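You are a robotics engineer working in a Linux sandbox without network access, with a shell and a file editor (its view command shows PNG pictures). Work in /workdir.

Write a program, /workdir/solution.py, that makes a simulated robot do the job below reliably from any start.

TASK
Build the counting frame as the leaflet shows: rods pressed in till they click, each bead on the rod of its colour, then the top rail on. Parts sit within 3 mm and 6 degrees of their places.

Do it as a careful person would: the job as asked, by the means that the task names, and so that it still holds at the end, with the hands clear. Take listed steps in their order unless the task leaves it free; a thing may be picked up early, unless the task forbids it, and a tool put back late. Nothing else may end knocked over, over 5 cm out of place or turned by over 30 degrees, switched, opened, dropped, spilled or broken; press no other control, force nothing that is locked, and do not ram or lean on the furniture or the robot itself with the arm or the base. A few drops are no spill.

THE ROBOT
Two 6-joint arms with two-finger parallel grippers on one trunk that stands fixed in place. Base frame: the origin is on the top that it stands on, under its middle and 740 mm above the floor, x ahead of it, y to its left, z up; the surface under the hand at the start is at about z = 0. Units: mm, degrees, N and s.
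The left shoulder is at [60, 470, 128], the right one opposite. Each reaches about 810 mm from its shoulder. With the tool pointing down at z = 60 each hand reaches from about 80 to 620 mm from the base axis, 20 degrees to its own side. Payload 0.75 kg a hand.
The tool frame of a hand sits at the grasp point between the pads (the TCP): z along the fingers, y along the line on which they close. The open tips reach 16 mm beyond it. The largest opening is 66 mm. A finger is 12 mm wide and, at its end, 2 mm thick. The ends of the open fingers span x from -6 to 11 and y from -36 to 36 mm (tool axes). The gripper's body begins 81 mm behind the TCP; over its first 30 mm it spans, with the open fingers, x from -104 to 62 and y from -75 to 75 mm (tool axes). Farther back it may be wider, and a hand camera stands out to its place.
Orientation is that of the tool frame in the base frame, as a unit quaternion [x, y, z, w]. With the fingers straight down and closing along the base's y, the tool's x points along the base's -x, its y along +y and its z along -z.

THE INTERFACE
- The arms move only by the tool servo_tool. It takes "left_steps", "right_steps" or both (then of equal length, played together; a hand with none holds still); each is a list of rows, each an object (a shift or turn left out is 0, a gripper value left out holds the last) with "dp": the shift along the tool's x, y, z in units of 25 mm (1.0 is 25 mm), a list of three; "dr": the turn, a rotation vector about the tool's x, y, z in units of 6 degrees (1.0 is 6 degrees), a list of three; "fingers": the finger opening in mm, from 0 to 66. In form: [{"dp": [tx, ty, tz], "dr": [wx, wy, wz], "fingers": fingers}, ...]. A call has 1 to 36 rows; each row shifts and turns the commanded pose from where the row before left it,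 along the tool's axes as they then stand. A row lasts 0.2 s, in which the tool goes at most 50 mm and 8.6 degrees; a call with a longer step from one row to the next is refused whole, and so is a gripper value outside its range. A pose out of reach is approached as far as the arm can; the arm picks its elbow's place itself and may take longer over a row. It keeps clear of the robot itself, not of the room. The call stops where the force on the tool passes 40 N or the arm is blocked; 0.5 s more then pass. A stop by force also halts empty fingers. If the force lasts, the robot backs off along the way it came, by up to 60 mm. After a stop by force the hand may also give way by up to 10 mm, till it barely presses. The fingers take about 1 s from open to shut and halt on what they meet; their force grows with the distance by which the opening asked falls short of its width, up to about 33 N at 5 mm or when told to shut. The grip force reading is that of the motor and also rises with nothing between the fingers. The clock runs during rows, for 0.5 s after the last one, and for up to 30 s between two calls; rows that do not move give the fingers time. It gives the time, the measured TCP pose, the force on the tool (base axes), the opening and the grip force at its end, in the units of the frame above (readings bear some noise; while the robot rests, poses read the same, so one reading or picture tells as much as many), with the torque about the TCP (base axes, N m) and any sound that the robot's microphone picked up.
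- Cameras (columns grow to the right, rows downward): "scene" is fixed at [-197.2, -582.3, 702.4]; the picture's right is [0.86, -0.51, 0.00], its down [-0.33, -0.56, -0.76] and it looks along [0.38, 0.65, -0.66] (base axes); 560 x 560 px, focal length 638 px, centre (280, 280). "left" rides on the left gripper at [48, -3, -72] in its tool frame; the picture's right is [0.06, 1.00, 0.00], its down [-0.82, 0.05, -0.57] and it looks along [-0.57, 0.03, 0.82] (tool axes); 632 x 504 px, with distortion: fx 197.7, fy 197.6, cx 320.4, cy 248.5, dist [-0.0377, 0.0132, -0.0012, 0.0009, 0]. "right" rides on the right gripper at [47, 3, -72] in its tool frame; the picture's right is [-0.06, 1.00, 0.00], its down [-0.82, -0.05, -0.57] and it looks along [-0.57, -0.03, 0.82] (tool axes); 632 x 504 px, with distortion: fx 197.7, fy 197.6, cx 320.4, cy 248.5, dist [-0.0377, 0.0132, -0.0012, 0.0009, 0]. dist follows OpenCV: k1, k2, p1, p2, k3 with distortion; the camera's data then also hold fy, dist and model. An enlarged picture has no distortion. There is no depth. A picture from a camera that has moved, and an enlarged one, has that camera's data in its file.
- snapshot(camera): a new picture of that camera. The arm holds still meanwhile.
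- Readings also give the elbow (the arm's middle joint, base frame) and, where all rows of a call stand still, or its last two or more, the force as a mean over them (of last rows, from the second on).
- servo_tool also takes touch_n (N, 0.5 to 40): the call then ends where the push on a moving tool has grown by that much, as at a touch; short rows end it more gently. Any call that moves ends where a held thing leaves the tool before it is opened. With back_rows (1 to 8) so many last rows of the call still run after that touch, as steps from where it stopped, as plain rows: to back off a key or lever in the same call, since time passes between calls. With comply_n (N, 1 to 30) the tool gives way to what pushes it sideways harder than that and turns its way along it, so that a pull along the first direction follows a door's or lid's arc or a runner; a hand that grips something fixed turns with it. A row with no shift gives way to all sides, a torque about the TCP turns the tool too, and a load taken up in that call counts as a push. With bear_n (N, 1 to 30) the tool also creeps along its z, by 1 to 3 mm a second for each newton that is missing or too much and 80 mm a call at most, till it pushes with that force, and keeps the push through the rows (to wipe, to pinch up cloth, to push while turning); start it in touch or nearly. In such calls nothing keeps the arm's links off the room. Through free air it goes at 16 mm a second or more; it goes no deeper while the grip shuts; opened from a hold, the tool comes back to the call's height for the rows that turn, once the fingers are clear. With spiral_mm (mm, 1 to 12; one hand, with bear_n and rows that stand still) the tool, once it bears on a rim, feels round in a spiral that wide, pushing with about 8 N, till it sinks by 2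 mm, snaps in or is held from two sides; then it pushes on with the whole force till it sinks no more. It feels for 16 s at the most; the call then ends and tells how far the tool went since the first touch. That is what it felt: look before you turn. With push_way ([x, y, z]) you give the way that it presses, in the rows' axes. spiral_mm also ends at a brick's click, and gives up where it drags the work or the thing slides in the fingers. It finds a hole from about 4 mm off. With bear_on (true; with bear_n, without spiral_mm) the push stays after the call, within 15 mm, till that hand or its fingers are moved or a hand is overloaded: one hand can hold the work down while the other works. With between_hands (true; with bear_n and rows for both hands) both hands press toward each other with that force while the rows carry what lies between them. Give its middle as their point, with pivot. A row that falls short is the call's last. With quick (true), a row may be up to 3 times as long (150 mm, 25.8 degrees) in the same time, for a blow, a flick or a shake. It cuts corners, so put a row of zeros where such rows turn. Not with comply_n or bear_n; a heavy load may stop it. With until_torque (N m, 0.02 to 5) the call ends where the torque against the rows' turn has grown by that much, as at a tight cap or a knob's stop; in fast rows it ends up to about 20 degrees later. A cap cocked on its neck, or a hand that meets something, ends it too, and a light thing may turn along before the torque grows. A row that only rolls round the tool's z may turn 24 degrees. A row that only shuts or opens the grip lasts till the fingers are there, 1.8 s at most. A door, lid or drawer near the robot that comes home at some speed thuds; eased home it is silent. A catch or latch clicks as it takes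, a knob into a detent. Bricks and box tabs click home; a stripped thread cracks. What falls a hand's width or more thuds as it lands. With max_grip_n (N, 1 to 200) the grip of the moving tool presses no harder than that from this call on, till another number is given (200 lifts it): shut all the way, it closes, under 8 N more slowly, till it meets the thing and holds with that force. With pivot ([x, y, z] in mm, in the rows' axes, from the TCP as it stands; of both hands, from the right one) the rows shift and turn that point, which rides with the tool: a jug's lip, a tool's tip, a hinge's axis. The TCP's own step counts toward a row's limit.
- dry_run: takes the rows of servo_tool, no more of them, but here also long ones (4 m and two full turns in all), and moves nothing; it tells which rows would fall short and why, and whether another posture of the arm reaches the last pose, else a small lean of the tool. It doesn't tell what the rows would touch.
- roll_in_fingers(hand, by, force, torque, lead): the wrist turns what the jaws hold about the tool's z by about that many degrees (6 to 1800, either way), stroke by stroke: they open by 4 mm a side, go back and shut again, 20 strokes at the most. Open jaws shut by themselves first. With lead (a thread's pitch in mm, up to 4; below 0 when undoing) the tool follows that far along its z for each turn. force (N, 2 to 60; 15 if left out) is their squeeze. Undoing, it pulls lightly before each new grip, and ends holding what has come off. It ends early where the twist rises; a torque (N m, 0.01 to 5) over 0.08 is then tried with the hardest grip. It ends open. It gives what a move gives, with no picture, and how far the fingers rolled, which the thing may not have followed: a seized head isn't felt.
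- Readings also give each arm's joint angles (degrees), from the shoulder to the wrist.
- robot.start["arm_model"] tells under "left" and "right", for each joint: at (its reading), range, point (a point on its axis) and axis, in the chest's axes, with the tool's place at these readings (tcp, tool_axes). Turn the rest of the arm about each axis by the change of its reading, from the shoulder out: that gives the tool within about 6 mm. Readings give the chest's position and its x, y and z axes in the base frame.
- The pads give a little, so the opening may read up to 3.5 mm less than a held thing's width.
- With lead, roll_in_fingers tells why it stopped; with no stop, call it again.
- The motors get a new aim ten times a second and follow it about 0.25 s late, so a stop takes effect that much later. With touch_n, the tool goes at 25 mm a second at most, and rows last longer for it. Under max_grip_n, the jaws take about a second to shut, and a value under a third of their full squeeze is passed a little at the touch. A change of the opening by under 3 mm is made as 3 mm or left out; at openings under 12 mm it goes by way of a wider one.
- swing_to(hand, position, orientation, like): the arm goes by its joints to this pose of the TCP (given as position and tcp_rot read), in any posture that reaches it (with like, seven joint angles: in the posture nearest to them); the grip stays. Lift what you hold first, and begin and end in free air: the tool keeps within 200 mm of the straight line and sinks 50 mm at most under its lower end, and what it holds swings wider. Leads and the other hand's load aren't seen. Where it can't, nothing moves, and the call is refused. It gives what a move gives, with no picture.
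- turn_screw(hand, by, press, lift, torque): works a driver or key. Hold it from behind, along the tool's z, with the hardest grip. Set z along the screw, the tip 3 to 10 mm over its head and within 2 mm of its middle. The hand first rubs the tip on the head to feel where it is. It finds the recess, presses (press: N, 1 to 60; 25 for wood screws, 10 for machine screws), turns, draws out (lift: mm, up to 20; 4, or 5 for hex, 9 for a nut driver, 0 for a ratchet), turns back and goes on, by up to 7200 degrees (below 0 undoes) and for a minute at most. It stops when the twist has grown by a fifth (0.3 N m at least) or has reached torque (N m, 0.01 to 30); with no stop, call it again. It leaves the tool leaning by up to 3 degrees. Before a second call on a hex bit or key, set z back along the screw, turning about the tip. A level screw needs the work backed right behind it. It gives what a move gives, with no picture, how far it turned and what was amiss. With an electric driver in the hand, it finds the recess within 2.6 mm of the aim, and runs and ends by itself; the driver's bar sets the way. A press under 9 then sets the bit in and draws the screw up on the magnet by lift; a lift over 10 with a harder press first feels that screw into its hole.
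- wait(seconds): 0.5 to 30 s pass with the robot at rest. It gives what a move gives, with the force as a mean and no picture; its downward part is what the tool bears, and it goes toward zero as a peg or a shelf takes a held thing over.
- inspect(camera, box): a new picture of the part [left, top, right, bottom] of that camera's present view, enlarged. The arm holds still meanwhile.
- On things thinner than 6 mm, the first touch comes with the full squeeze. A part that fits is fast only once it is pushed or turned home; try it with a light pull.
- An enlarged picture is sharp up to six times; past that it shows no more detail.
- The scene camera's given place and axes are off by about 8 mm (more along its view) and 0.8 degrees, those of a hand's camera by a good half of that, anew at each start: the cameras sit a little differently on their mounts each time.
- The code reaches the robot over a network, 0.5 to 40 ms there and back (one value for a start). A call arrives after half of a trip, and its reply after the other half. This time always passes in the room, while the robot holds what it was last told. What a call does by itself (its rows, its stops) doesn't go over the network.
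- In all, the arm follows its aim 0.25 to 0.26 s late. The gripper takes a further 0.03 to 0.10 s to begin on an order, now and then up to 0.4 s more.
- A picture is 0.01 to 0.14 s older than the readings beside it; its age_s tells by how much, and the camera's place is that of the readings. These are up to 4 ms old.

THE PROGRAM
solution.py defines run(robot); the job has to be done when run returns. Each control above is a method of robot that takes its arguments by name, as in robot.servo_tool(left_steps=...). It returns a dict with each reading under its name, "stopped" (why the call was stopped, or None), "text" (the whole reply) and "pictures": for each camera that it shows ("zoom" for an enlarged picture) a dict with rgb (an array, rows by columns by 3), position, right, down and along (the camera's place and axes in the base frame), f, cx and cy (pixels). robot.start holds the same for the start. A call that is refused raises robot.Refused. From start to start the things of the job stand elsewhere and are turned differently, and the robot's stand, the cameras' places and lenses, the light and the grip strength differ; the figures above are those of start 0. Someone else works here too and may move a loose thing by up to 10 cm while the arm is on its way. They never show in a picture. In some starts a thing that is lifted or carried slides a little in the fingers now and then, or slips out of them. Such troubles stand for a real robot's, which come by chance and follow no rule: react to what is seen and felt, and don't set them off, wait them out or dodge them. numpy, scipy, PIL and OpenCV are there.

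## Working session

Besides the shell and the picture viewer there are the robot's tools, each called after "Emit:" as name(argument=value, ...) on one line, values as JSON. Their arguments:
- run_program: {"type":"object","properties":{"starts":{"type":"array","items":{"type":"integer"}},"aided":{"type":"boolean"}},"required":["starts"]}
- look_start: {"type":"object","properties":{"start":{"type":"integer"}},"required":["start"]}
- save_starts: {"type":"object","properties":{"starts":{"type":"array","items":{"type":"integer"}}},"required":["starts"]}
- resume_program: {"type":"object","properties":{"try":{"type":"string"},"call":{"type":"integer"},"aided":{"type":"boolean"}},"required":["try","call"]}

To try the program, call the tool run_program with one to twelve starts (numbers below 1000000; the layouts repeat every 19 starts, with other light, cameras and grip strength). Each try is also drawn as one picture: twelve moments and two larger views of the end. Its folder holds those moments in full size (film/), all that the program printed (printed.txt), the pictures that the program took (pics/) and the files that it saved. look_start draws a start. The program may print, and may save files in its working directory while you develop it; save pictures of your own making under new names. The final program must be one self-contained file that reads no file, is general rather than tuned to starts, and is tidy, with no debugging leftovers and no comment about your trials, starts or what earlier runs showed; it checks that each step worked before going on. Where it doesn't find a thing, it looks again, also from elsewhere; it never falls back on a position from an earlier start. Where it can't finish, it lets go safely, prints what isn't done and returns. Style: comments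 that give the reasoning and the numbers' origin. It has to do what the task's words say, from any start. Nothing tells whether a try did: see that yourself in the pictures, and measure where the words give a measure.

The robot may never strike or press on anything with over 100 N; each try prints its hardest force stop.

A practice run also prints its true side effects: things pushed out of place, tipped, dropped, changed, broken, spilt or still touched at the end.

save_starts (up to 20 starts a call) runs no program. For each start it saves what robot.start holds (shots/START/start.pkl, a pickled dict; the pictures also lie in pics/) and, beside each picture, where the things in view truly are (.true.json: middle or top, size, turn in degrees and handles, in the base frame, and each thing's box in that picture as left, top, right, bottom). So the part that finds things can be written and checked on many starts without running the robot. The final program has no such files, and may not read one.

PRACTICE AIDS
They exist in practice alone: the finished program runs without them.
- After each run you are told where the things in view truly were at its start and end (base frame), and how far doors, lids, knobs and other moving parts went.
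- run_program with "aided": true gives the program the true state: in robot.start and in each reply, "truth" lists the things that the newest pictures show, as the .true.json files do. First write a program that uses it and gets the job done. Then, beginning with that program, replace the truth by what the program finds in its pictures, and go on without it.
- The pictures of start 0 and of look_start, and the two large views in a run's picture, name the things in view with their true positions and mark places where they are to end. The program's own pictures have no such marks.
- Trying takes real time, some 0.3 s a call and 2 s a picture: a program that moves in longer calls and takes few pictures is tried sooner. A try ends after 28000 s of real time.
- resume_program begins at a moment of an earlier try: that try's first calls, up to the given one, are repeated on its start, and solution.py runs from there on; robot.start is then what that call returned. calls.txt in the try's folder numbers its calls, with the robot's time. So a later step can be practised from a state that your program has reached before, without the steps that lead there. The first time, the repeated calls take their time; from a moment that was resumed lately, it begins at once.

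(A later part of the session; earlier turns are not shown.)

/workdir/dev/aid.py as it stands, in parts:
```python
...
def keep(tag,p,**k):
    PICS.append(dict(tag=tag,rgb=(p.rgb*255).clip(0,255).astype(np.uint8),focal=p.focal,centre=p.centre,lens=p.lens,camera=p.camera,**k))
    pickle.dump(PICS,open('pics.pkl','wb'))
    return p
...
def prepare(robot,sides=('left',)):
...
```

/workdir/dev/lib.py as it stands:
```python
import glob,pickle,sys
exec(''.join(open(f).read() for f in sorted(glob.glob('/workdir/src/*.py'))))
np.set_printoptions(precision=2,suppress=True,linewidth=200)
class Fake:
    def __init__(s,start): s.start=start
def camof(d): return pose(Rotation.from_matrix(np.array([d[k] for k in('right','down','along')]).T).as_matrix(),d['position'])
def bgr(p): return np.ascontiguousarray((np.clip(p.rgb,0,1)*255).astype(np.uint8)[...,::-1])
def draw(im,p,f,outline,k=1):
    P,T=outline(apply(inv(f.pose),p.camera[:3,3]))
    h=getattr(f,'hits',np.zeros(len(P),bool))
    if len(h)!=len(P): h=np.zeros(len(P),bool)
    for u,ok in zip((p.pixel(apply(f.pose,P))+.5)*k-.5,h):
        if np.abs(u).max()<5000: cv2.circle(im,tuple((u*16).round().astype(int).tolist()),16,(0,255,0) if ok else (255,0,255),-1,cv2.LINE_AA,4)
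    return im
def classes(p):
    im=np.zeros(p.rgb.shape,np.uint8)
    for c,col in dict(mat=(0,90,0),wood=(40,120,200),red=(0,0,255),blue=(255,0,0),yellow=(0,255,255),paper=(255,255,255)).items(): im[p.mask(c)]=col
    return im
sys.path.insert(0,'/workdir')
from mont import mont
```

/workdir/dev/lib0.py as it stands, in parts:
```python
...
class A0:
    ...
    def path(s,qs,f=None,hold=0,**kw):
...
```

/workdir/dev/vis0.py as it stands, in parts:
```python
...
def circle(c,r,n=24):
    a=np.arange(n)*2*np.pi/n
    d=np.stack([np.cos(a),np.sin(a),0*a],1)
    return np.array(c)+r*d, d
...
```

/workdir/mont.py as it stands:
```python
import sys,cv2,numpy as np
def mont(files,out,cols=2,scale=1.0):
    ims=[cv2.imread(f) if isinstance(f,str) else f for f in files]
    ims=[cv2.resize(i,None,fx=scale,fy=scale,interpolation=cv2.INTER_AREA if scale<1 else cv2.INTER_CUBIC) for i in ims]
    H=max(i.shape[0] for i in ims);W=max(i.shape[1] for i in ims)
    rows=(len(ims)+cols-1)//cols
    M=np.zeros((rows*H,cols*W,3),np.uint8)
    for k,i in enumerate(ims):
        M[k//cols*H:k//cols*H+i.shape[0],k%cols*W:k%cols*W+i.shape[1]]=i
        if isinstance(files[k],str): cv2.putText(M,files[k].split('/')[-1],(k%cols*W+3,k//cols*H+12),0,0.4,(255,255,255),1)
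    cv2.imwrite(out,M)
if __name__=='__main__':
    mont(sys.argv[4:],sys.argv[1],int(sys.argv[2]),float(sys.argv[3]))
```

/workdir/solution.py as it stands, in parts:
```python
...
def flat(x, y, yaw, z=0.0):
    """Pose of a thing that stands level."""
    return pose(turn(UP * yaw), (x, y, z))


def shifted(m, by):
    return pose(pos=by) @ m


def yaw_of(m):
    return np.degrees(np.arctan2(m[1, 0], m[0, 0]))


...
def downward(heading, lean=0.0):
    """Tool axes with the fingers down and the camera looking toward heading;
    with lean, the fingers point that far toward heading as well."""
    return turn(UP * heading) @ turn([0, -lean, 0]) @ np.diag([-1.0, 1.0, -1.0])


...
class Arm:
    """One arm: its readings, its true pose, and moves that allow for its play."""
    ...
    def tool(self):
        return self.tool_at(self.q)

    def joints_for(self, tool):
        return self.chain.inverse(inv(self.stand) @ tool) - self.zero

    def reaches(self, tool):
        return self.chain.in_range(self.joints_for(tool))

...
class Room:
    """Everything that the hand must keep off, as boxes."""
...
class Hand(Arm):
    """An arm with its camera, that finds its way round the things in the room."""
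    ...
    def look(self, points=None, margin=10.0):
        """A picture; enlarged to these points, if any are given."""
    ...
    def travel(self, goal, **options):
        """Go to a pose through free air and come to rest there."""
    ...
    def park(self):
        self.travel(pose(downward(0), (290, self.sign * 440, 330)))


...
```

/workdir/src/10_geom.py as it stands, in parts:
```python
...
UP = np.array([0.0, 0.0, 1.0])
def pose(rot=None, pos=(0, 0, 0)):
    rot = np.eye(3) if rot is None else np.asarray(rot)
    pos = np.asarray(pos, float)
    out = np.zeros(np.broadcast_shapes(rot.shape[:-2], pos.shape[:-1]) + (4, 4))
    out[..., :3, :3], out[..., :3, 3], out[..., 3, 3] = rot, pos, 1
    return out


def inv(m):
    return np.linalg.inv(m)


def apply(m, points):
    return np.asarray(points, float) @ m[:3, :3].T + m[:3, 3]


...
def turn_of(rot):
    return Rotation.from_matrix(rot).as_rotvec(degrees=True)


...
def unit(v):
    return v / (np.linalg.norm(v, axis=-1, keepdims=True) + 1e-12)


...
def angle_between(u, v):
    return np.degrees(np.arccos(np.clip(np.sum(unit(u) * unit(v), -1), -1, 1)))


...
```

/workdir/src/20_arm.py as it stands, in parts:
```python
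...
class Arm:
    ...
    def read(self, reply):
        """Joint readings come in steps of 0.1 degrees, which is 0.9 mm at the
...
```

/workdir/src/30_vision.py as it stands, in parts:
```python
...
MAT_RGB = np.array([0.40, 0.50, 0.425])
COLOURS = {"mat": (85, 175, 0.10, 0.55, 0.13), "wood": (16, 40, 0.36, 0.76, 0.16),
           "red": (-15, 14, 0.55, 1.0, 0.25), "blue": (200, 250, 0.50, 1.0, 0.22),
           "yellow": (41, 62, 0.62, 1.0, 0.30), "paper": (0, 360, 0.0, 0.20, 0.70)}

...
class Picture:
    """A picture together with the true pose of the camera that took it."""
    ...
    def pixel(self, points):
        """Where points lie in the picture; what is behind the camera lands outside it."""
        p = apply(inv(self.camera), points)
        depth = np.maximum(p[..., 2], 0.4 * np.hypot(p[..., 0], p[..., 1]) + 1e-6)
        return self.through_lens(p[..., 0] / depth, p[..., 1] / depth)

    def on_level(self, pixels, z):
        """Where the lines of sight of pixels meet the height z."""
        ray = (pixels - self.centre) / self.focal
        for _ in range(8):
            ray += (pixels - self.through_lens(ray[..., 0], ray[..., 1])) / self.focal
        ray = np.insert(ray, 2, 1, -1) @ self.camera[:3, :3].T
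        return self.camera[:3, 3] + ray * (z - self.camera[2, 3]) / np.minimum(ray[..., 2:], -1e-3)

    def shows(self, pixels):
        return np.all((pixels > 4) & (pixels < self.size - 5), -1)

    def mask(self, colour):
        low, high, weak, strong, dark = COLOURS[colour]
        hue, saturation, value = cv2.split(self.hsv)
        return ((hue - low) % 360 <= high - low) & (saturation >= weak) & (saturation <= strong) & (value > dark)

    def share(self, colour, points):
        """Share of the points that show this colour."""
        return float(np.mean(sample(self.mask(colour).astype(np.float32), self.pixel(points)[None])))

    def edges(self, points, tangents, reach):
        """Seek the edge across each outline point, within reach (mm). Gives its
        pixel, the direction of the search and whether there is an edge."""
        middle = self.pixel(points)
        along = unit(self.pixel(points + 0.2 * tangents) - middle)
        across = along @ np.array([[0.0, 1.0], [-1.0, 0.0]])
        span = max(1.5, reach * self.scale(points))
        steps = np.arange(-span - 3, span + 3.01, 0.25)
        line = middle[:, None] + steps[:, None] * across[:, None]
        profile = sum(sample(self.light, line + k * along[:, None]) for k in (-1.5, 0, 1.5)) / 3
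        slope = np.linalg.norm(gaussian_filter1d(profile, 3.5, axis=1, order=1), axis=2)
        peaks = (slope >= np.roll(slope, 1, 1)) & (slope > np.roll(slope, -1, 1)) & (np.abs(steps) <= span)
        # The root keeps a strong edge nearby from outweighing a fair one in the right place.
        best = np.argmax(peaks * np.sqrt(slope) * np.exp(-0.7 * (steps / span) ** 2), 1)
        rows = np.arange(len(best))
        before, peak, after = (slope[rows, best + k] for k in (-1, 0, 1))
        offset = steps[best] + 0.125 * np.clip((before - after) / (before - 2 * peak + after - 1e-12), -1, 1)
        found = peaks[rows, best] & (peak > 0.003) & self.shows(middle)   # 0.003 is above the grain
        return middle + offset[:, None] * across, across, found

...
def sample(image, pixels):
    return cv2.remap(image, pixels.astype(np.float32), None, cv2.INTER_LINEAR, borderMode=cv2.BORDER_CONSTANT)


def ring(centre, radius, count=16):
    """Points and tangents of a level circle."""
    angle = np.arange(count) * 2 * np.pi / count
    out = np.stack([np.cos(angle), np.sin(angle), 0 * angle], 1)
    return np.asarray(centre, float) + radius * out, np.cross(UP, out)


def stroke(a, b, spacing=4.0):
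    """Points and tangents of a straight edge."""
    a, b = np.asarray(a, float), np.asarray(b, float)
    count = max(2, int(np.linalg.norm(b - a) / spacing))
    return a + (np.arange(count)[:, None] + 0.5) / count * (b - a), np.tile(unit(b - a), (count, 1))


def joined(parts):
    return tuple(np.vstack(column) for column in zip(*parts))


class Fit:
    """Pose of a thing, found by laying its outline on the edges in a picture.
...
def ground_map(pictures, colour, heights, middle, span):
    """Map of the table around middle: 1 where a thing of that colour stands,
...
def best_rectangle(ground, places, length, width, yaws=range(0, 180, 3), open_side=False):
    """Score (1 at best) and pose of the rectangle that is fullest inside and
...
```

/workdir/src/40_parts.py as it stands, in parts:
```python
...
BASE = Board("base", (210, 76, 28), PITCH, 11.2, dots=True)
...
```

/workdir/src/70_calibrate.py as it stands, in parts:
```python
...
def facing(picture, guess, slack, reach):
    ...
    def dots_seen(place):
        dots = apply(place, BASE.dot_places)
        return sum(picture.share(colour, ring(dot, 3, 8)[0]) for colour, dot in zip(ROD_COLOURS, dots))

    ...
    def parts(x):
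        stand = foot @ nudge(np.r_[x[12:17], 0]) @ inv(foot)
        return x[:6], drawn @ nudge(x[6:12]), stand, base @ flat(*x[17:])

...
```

View /workdir/v/a.png

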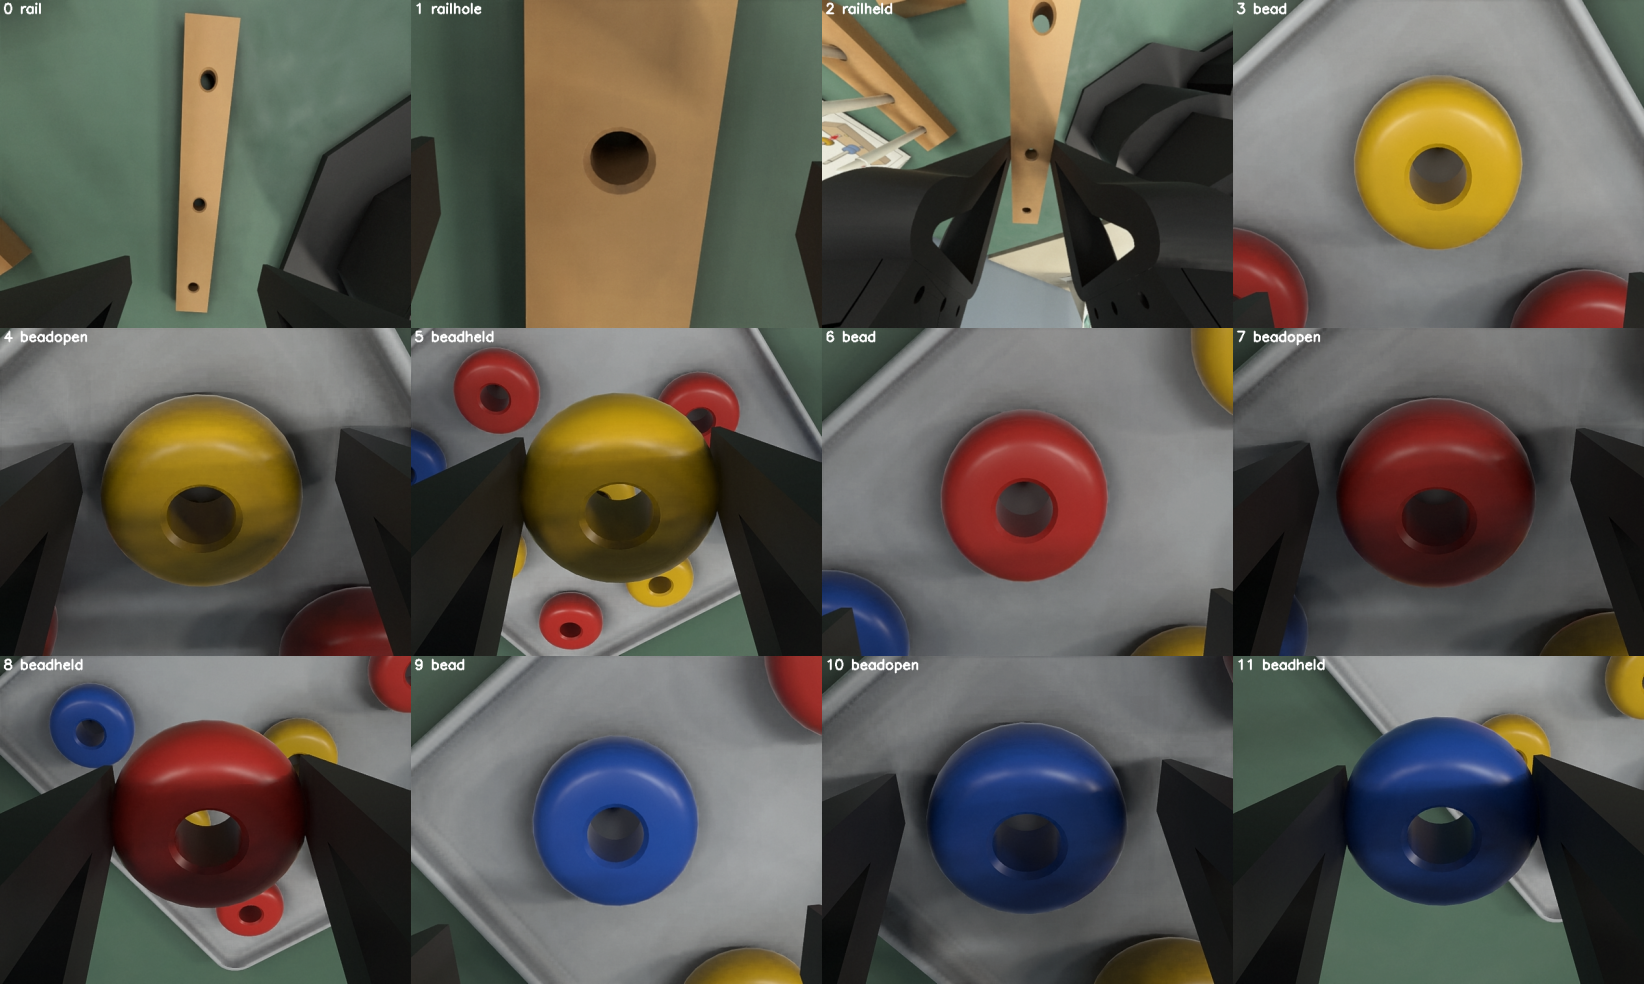

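```bash
cd /workdir && python3 - <<'E'
def sub(f,a,b,n=1):
    s=open(f).read(); assert a in s,(f,a); open(f,'w').write(s.replace(a,b))
sub('src/30_vision.py','''def joined(parts):''','''def silhouette(profile, eye, spacing):
    """Points and tangents of the outline of a convex turned body, seen from eye.
    profile lists its radii and heights."""
    cloud = np.vstack([ring((0, 0, z), radius, 72)[0] for radius, z in profile])
    sight = unit(cloud.mean(0) - eye)
    plane = np.linalg.svd(sight[None])[2][1:]
    rays = cloud - eye
    hull = cloud[cv2.convexHull((rays @ plane.T / (rays @ sight)[:, None] * 1000).astype(np.float32),
                                returnPoints=False)[:, 0]]
    hull = np.vstack([hull, hull[:1]])
    # Spread the points evenly as the eye sees them.
    way = np.r_[0, np.cumsum(np.linalg.norm(np.diff(hull @ plane.T, axis=0), axis=1))]
    steps = np.arange(spacing / 2, way[-1] - 0.3, spacing)
    before, points, after = (np.stack([np.interp(steps + k, way, hull[:, i]) for i in range(3)], 1)
                             for k in (-0.3, 0, 0.3))
    return points, unit(after - before)


def joined(parts):''')
E
cat >> dev/lib.py <<'E'
def topic(e,cam=None):
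    return Picture(dict(rgb=e['rgb'],f=e['focal'][0],fy=e['focal'][1],cx=e['centre'][0]+.5,cy=e['centre'][1]+.5,dist=e['lens']),e['camera'] if cam is None else cam,1)
def load(run): return pickle.load(open(f'/workdir/runs/{run}/pics.pkl','rb'))
E
cat > dev/t7.py <<'E'
from lib import *
P=[e for e in load('013_start7') if e['tag'].startswith('bead')]
def mk(rho,R,hole,hz):
    a=np.radians(np.linspace(0,90,8)); prof=[(R-rho+rho*np.cos(t),7.5+s*(7.5-rho+rho*np.sin(t))) for t in a for s in(-1,1)]
    def o(eye): return joined([silhouette(prof,eye,2.0),ring((0,0,hz),hole,24)])
    return o
def guess(e): return e['tool']@e['own'] if 'own' in e else e['place']
for rho in (5,6,6.5,7,7.4):
  for hole,hz in ((5.6,14),(6.6,15),(6.3,15)):
    o=mk(rho,17,hole,hz); out=[]
    for e in P:
        p=topic(e); f=Fit(p,o,guess(e),(5,5,3,8,8,.01),2); d=inv(guess(e))@f.pose
        out.append([f.hits[:-24].mean(),f.hits[-24:].mean(),*apply(d,[0,0,7.5])-[0,0,7.5],angle_between(f.pose[:3,2],UP)])
    out=np.array(out); print(rho,hole,hz,out[0::3].mean(0),out[1::3].mean(0),out[2::3].mean(0))
ims=[]
o=mk(6.5,17,6.6,15)
for e in P[:6]:
    p=topic(e); f=Fit(p,o,guess(e),(5,5,3,8,8,.01),2); ims.append(draw(bgr(p),p,f,o))
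mont(ims,'v/a.png',3,.8)
E
python3 dev/t7.py
```

```text
5 5.6 14 [ 0.99  1.    1.21  0.31 -1.87  0.51] [ 0.89  0.65  1.26  0.41 -1.45  0.3 ] [ 0.79  0.49  0.66  1.   -1.71  0.38]
5 6.6 15 [ 1.    0.69  1.24  0.37 -1.92  3.24] [ 0.88  0.57  1.21  0.39 -1.35  0.75] [ 0.81  0.46  0.53  0.87 -1.3   1.9 ]
5 6.3 15 [ 0.99  0.69  1.23  0.4  -2.03  3.81] [ 0.89  0.54  1.22  0.56 -1.66  2.26] [ 0.79  0.33  0.59  1.   -1.6   1.15]
6 5.6 14 [ 1.    1.    0.99 -0.03 -0.37  0.48] [ 0.89  0.67  0.91 -0.04 -0.46  2.08] [ 0.79  0.49  0.2   0.38 -0.31  0.7 ]
6 6.6 15 [ 1.    0.85  0.98 -0.03 -0.36  0.37] [ 0.88  0.6   0.83 -0.16 -0.12  0.53] [ 0.79  0.43  0.12  0.3  -0.04  1.22]
6 6.3 15 [ 1.    0.76  0.95  0.01 -0.3   3.29] [ 0.88  0.54  0.8  -0.11 -0.18  2.12] [ 0.79  0.42  0.14  0.33 -0.12  0.74]
6.5 5.6 14 [ 1.    1.    0.87 -0.17  0.29  0.68] [ 0.89  0.64  0.76 -0.25  0.03  3.  ] [ 0.79  0.49 -0.01  0.1   0.36  1.06]
6.5 6.6 15 [ 1.    0.85  0.86 -0.18  0.33  0.52] [ 0.9   0.6   0.71 -0.36  0.37  1.12] [ 0.79  0.32 -0.03  0.09  0.43  1.28]
6.5 6.3 15 [ 1.    0.75  0.78 -0.22  0.69  2.88] [ 0.9   0.47  0.66 -0.33  0.33  2.02] [ 0.79  0.43 -0.05  0.02  0.56  0.62]
7 5.6 14 [ 1.    1.    0.75 -0.32  1.    1.06] [ 0.88  0.67  0.58 -0.49  0.61  3.55] [ 0.79  0.49 -0.2  -0.17  0.98  1.54]
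7 6.6 15 [ 1.    0.85  0.74 -0.33  1.03  0.84] [ 0.88  0.53  0.57 -0.55  0.84  2.12] [ 0.79  0.35 -0.27 -0.2   1.07  2.22]
7 6.3 15 [ 0.99  0.75  0.65 -0.37  1.39  2.55] [ 0.87  0.54  0.48 -0.6   0.95  2.28] [ 0.8   0.46 -0.27 -0.29  1.26  0.67]
7.4 5.6 14 [ 1.    1.    0.65 -0.44  1.55  1.41] [ 0.88  0.67  0.47 -0.64  0.98  4.28] [ 0.8   0.44 -0.37 -0.35  1.41  2.45]
7.4 6.6 15 [ 1.    0.85  0.66 -0.43  1.54  1.16] [ 0.87  0.42  0.48 -0.67  1.12  3.37] [ 0.77  0.29 -0.43 -0.4   1.54  2.79]
7.4 6.3 15 [ 0.99  0.74  0.58 -0.46  1.83  2.29] [ 0.84  0.62  0.36 -0.83  1.43  2.68] [ 0.78  0.49 -0.54 -0.59  1.95  0.92]
```

View /workdir/v/a.png

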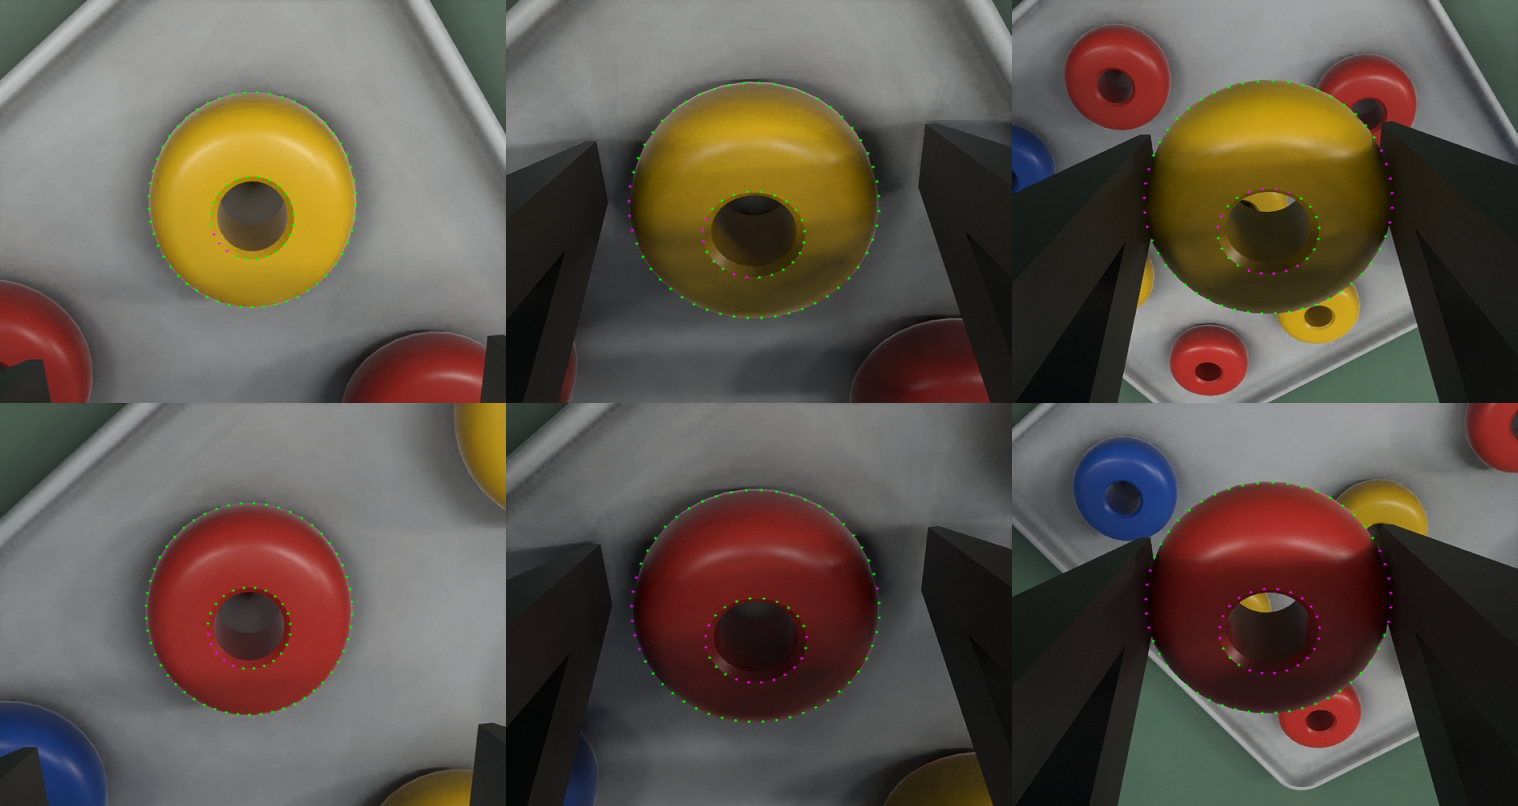

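```bash
cd /workdir && python3 - <<'E'
def sub(f,a,b,n=1):
    s=open(f).read(); assert a in s,(f,a); open(f,'w').write(s.replace(a,b))
sub('src/30_vision.py','''        found = peaks[rows, best] & (peak > 0.003) & self.shows(middle)   # 0.003 is above the grain
''','''        grain = 0.0002 + 0.007 * profile[rows, best].mean(1) ** 0.55   # twice the slope that grain makes
        found = peaks[rows, best] & (peak > grain) & self.shows(middle)
''')
E
cat > dev/t8.py <<'E'
from lib import *
P=load('011_start7')
ims=[]
for i,z0 in ((1,7),(9,8),(3,7),(2,7)):
    e=P[i]; p=topic(e); c=e['rod'] if 'rod' in e else apply(e['base'],BASE.holes[1]); g=pose(pos=[c[0],c[1],z0])
    im=cv2.resize(bgr(p),None,fx=3,fy=3,interpolation=cv2.INTER_CUBIC)
    im=(255*(im/255.)**0.8).astype(np.uint8)
    def o(eye): 
        a,b=silhouette([(5,25),(5,109)],eye,2); k=(a[:,2]>26)&(a[:,2]<108)
        a2,b2=silhouette([(3.5,110),(3.5,121),(2,124)],eye,1); k=(a[:,2]>26)&(a[:,2]<108)
        return joined([(a[k],b[k]),(a2,b2)])
    f=Fit(p,o,g,(2,2,.5,2,2,.01),2); print(f.support,f.pose[:3,3]-g[:3,3],turn_of(f.pose[:3,:3]))
    for r,z in ((5,109),(3.5,121),(2,124),(5,21)):
        for u in (p.pixel(apply(f.pose,ring((0,0,z),r,36)[0]))+.5)*3-.5: cv2.circle(im,tuple(u.round().astype(int).tolist()),1,(0,0,255),-1)
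    u=((p.pixel(apply(f.pose,[0,0,115]))+.5)*3).astype(int); ims.append(im[max(0,u[1]-300):u[1]+300,u[0]-200:u[0]+200])
mont(ims,'v/a.png',4,1)
E
python3 dev/t8.py
```

```text
0.8301886792452831 [-0.71 -0.14  0.2 ] [-0.02  0.55  0.  ]
0.8771929824561403 [-0.54  0.68  0.26] [0.02 0.27 0.  ]
0.7466666666666667 [-0.45  0.12  0.53] [-0.49  0.11  0.  ]
0.8947368421052632 [-0.68  0.15  0.39] [-0.02  0.36 -0.  ]
```

View /workdir/v/a.png

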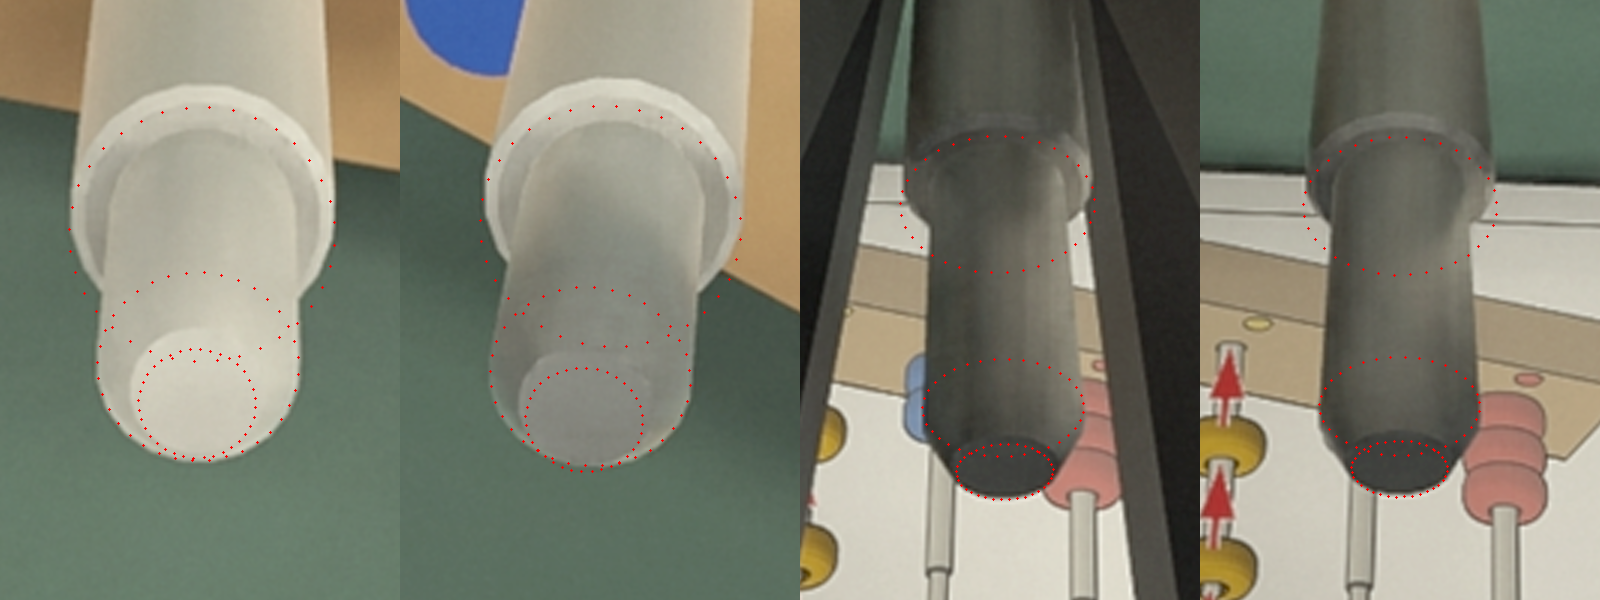

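```bash
cd /workdir
cat > src/40_parts.py <<'E'

# ----------------------------------------------------------------- the parts
# Sizes are measured on the parts. A thing's own frame has its origin in the
# middle of its underside, z up and x along its length.

PITCH = 62.0                                 # between the holes of base and rail
ROD_COLOURS = ("red", "blue", "yellow")      # the dots along the base's x
BEADS = {"red": 3, "blue": 2, "yellow": 4}   # in the leaflet's order
PAD = 11.0   # the pads pinch about 5 mm behind the fingertips, which are at z = 16


class Shape:
    """What is the same for all parts of a kind. The fingers close along its y."""
    spins = np.arange(0, 360, 15)   # turns about z that leave it the same

    def grasp(self, lean):
        """The tool's pose in the part's frame."""
        axes = downward(0, lean)
        # Leaning, the fingertip's lower corner comes nearer to what the part lies on.
        height = max(self.grip_height, 2.5 + 6 * abs(axes[2, 0]) + (16 - PAD) * abs(axes[2, 2]))
        return pose(axes, UP * height - PAD * axes[:, 2])

    @property
    def corners(self):
        return np.array([(x, y, z) for z in (1, 0) for x, y in ((-1, -1), (1, -1), (1, 1), (-1, 1))]
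                        ) * self.size * [0.5, 0.5, 1]

    @property
    def cloud(self):
        """Points all over its box."""
        lines = [np.linspace(low, high, 2 + int((high - low) / 12))
                 for low, high in zip(self.corners.min(0), self.corners.max(0))]
        return np.stack(np.meshgrid(*lines), -1).reshape(-1, 3)


class Board(Shape):
    """A wooden block with three holes in a row."""
    spins = np.array([0, 180])
    leans = (0, 10, -10, 20, -20, 30, -30, 40, -40)
    grip_height = 7.0

    def __init__(self, name, size, pitch, dots=False):
        self.name, self.size = name, np.array(size, float)
        self.holes = np.array([[k * pitch, 0, size[2]] for k in (-1, 0, 1)])
        self.dots = self.holes - [0, 28, 0] if dots else []

    def outline(self, eye):
        top = self.corners[:4]
        return joined([stroke(a, b) for a, b in zip(top, np.roll(top, -1, 0))]
                      + [ring(dot, 6) for dot in self.dots])

    def seek(self, pictures, middle, span):
        ground = ground_map(pictures, "wood", (1, self.size[2] - 1), middle, span)
        return best_rectangle(*ground, *self.size[:2])


class Rod(Shape):
    name, size = "rod", np.array([10.0, 10.0, 124.0])
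    shoulder = 108.0      # above it is the pin, 7 mm thick, that takes the rail
    sunk = 20.0           # how deep it sits in the base (21 in the block)
    grip_height = 82.0    # the fingertips stay well above the base, the palm above the pin
    leans = (0, 10, 20, 30, 40, 50, -10, -20, -30, -40, -50)

    def outline(self, eye, hidden=(0, 0)):
        """hidden is a stretch of its length that can't be seen."""
        body = silhouette([(3.8, 0), (5, 2), (5, 107)], eye, 1.5)
        pin = silhouette([(3.5, 108), (3.5, 121.5), (2.3, 124)], eye, 1.0)
        points, tangents = joined([body, pin])
        z = points[:, 2]
        shown = ((z < 105) | (z > 112)) & ~((z >= hidden[0]) & (z < hidden[1]))
        return points[shown], tangents[shown]


class Bead(Shape):
    name, size = "bead", np.array([34.0, 34.0, 15.0])
    grip_height = 7.5
    leans = (0, 10, 20, 30)
    profile = [(10.8 + 6.2 * np.cos(angle), 7.5 + side * (1.3 + 6.2 * np.sin(angle)))
               for angle in np.linspace(0, np.pi / 2, 7) for side in (-1, 1)]

    def outline(self, eye):
        return joined([silhouette(self.profile, eye, 2.0), ring((0, 0, 14), 5.6, 20)])


BASE = Board("base", (210, 76, 28), PITCH, dots=True)
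BLOCK = Board("rod block", (160, 55, 28), 50)
RAIL = Board("top rail", (170, 26, 14), PITCH)
ROD, BEAD = Rod(), Bead()


class Part:
    """A loose part. place is its pose in the room; held, its pose in the tool."""

    def __init__(self, shape, place, colour=None):
        self.shape, self.place, self.colour, self.held = shape, place, colour, None

    def __str__(self):
        return f"{self.colour} bead" if self.colour else self.shape.name
E
cat > src/45_find.py <<'E'

# -------------------------------------------------------------- finding things

LEVEL = (20, 20, 1.5, 0.4, 0.4, 8)   # slack of a thing that lies flat; z and tilt allow for the arm


def levelled(fit, point, z=0.0):
    """The fitted pose without its tilt, kept the same at this point of the thing."""
    place = flat(0, 0, yaw_of(fit.pose), z)
    return shifted(place, (apply(fit.pose, point) - apply(place, point)) * [1, 1, 0])


def board_fit(picture, board, guess, slack=LEVEL, reach=6.0):
    """Fit of a board, or None if it isn't there. Its long edges would also fit
    if it had been slid along them, so its ends count too, and no mat may show on it."""
    fit = Fit(picture, board.outline, guess, slack, reach)
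    if fit.support < 0.2:
        return None
    crosswise = np.abs(board.outline(None)[1][:, 1]) > 0.7
    face = board.cloud[board.cloud[:, 2] == board.size[2]] * (1 - 6 / board.size * [1, 1, 0])
    shown = picture.shows(picture.pixel(apply(fit.pose, face)))
    face = apply(fit.pose, face[shown])
    if fit.hits[crosswise].sum() < 5 or picture.share("mat", face) > 0.05 or picture.share("wood", face) < 0.25:
        return None
    return fit


def dots_seen(picture, base):
    """How many of the base's dots show their own colour."""
    return sum(picture.share(colour, ring(dot, 3, 8)[0])
               for colour, dot in zip(ROD_COLOURS, apply(base, BASE.dots)))


def find_board(pictures, board, middle=(250, 30), span=480):
    """Pose of a board, or None. The base is turned the way that its dots say."""
    score, guess = board.seek(pictures, middle, span)
    if score < 0.4:
        return None
    if board is BASE:
        ways = [guess @ flat(0, 0, half_turn) for half_turn in (0, 180)]
        guess = max(ways, key=lambda way: sum(dots_seen(picture, way) for picture in pictures))
    fits = [fit for picture in pictures if (fit := board_fit(picture, board, guess))]
    best = max(fits, key=lambda fit: fit.support - fit.doubt[:2].max(), default=None)
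    return levelled(best, (0, 0, board.size[2])) if best and best.support > 0.5 else None


def find_beads(picture, colour):
    """Fits of the beads of one colour. Their size tells them from the dots and
    labels on the base; their round outline, from the drawings on the leaflet."""
    count, labels, boxes, _ = cv2.connectedComponentsWithStats(picture.mask(colour).astype(np.uint8))
    fits = []
    for label in np.flatnonzero(boxes[1:, cv2.CC_STAT_AREA] > 40) + 1:
        hull = cv2.convexHull(np.argwhere(labels == label)[:, ::-1].astype(np.float32))[:, 0]
        tried = []
        for level in (3, 28):   # in the tray or on the mat; on the base or the block
            middle, sides, _ = cv2.minAreaRect(picture.on_level(hull, level + 7.5)[:, :2].astype(np.float32))
            if 20 < min(sides) and max(sides) < 46:
                fit = Fit(picture, BEAD.outline, flat(*middle, 0, level), (6, 6, 3, 3, 3, 0.01), 4)
                if fit.support > 0.6 and picture.share(colour, apply(fit.pose, ring((0, 0, 14), 11)[0])) > 0.5:
                    tried.append((abs(fit.pose[2, 3] - level), fit))
        if tried:
            fits.append(min(tried, key=lambda entry: entry[0])[1])
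    return fits


def find_tray(pictures):
    score, place = best_rectangle(*ground_map(pictures, "grey", (11,), (250, -30), 450), 190, 190, range(0, 90, 3))
    return place if score > 0.4 else None


def find_leaflet(pictures):
    """Pose of the middle of the leaflet's front edge, y pointing to its back. It
    faces the robot; the edge is where 420 mm of paper meet the mat."""
    score, place = best_rectangle(*ground_map(pictures, "paper", (0,), (450, 0), 430), 420, 24,
                                  range(-130, -49, 2), open_side=True)
    return place @ flat(0, -12, 0) if score > 0.3 else None
E
python3 - <<'E'
def sub(f,a,b,n=1):
    s=open(f).read(); assert a in s,(f,a); open(f,'w').write(s.replace(a,b))
sub('/workdir/src/30_vision.py','"mat": (85, 175, 0.10, 0.55, 0.13)','"mat": (85, 175, 0.10, 0.55, 0.2)')
sub('/workdir/src/30_vision.py','"paper": (0, 360, 0.0, 0.20, 0.70)}','"paper": (0, 360, 0.0, 0.20, 0.62),\n           "grey": (0, 360, 0.0, 0.09, 0.3)}')
sub('/workdir/src/30_vision.py','''        return float(np.mean(sample(self.mask(colour).astype(np.float32), self.pixel(points)[None])))''','''        if len(points) == 0:
            return 0.0
        return float(np.mean(sample(self.mask(colour).astype(np.float32), self.pixel(points)[None])))''')
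E
cat > dev/e12.py <<'E'
STATIONS=[(80,230,0,-8),(260,230,0,0),(370,230,0,18)]
def run(robot):
    room,H,P,M=prepare(robot,('left','right'))
    for A in H.values():
        for x,y,hd,lean in STATIONS:
            A.travel(pose(downward(hd*A.sign,lean),[x,y*A.sign,330]))
            keep('survey',A.look(),P=P)
        A.park()
E
cat src/*.py dev/aid.py dev/e12.py > solution.py; sed -i 's/BASE.dot_places/BASE.dots/' src/70_calibrate.py; cat src/*.py dev/aid.py dev/e12.py > solution.py; python3 - <<'E'
import sys; sys.path.insert(0,'/workdir/dev')
from lib import *
S=pickle.load(open('shots/0/start.pkl','rb'))
room=Room(); L=Hand(Fake(S),'left',room)
for x,y,hd,lean in [(80,230,0,-8),(260,230,0,0),(370,230,0,18)]:
    g=pose(downward(hd,lean),[x,y,330]); print(L.joints_for(g),L.reaches(g))
E
```

```text
[ 78.7  -18.63  89.89   8.4  110.14  81.47] True
[ 50.16  -5.87  76.98   0.04 108.92  50.14] True
[ 44.     0.04  72.12 -12.4   94.61  41.53] True
```

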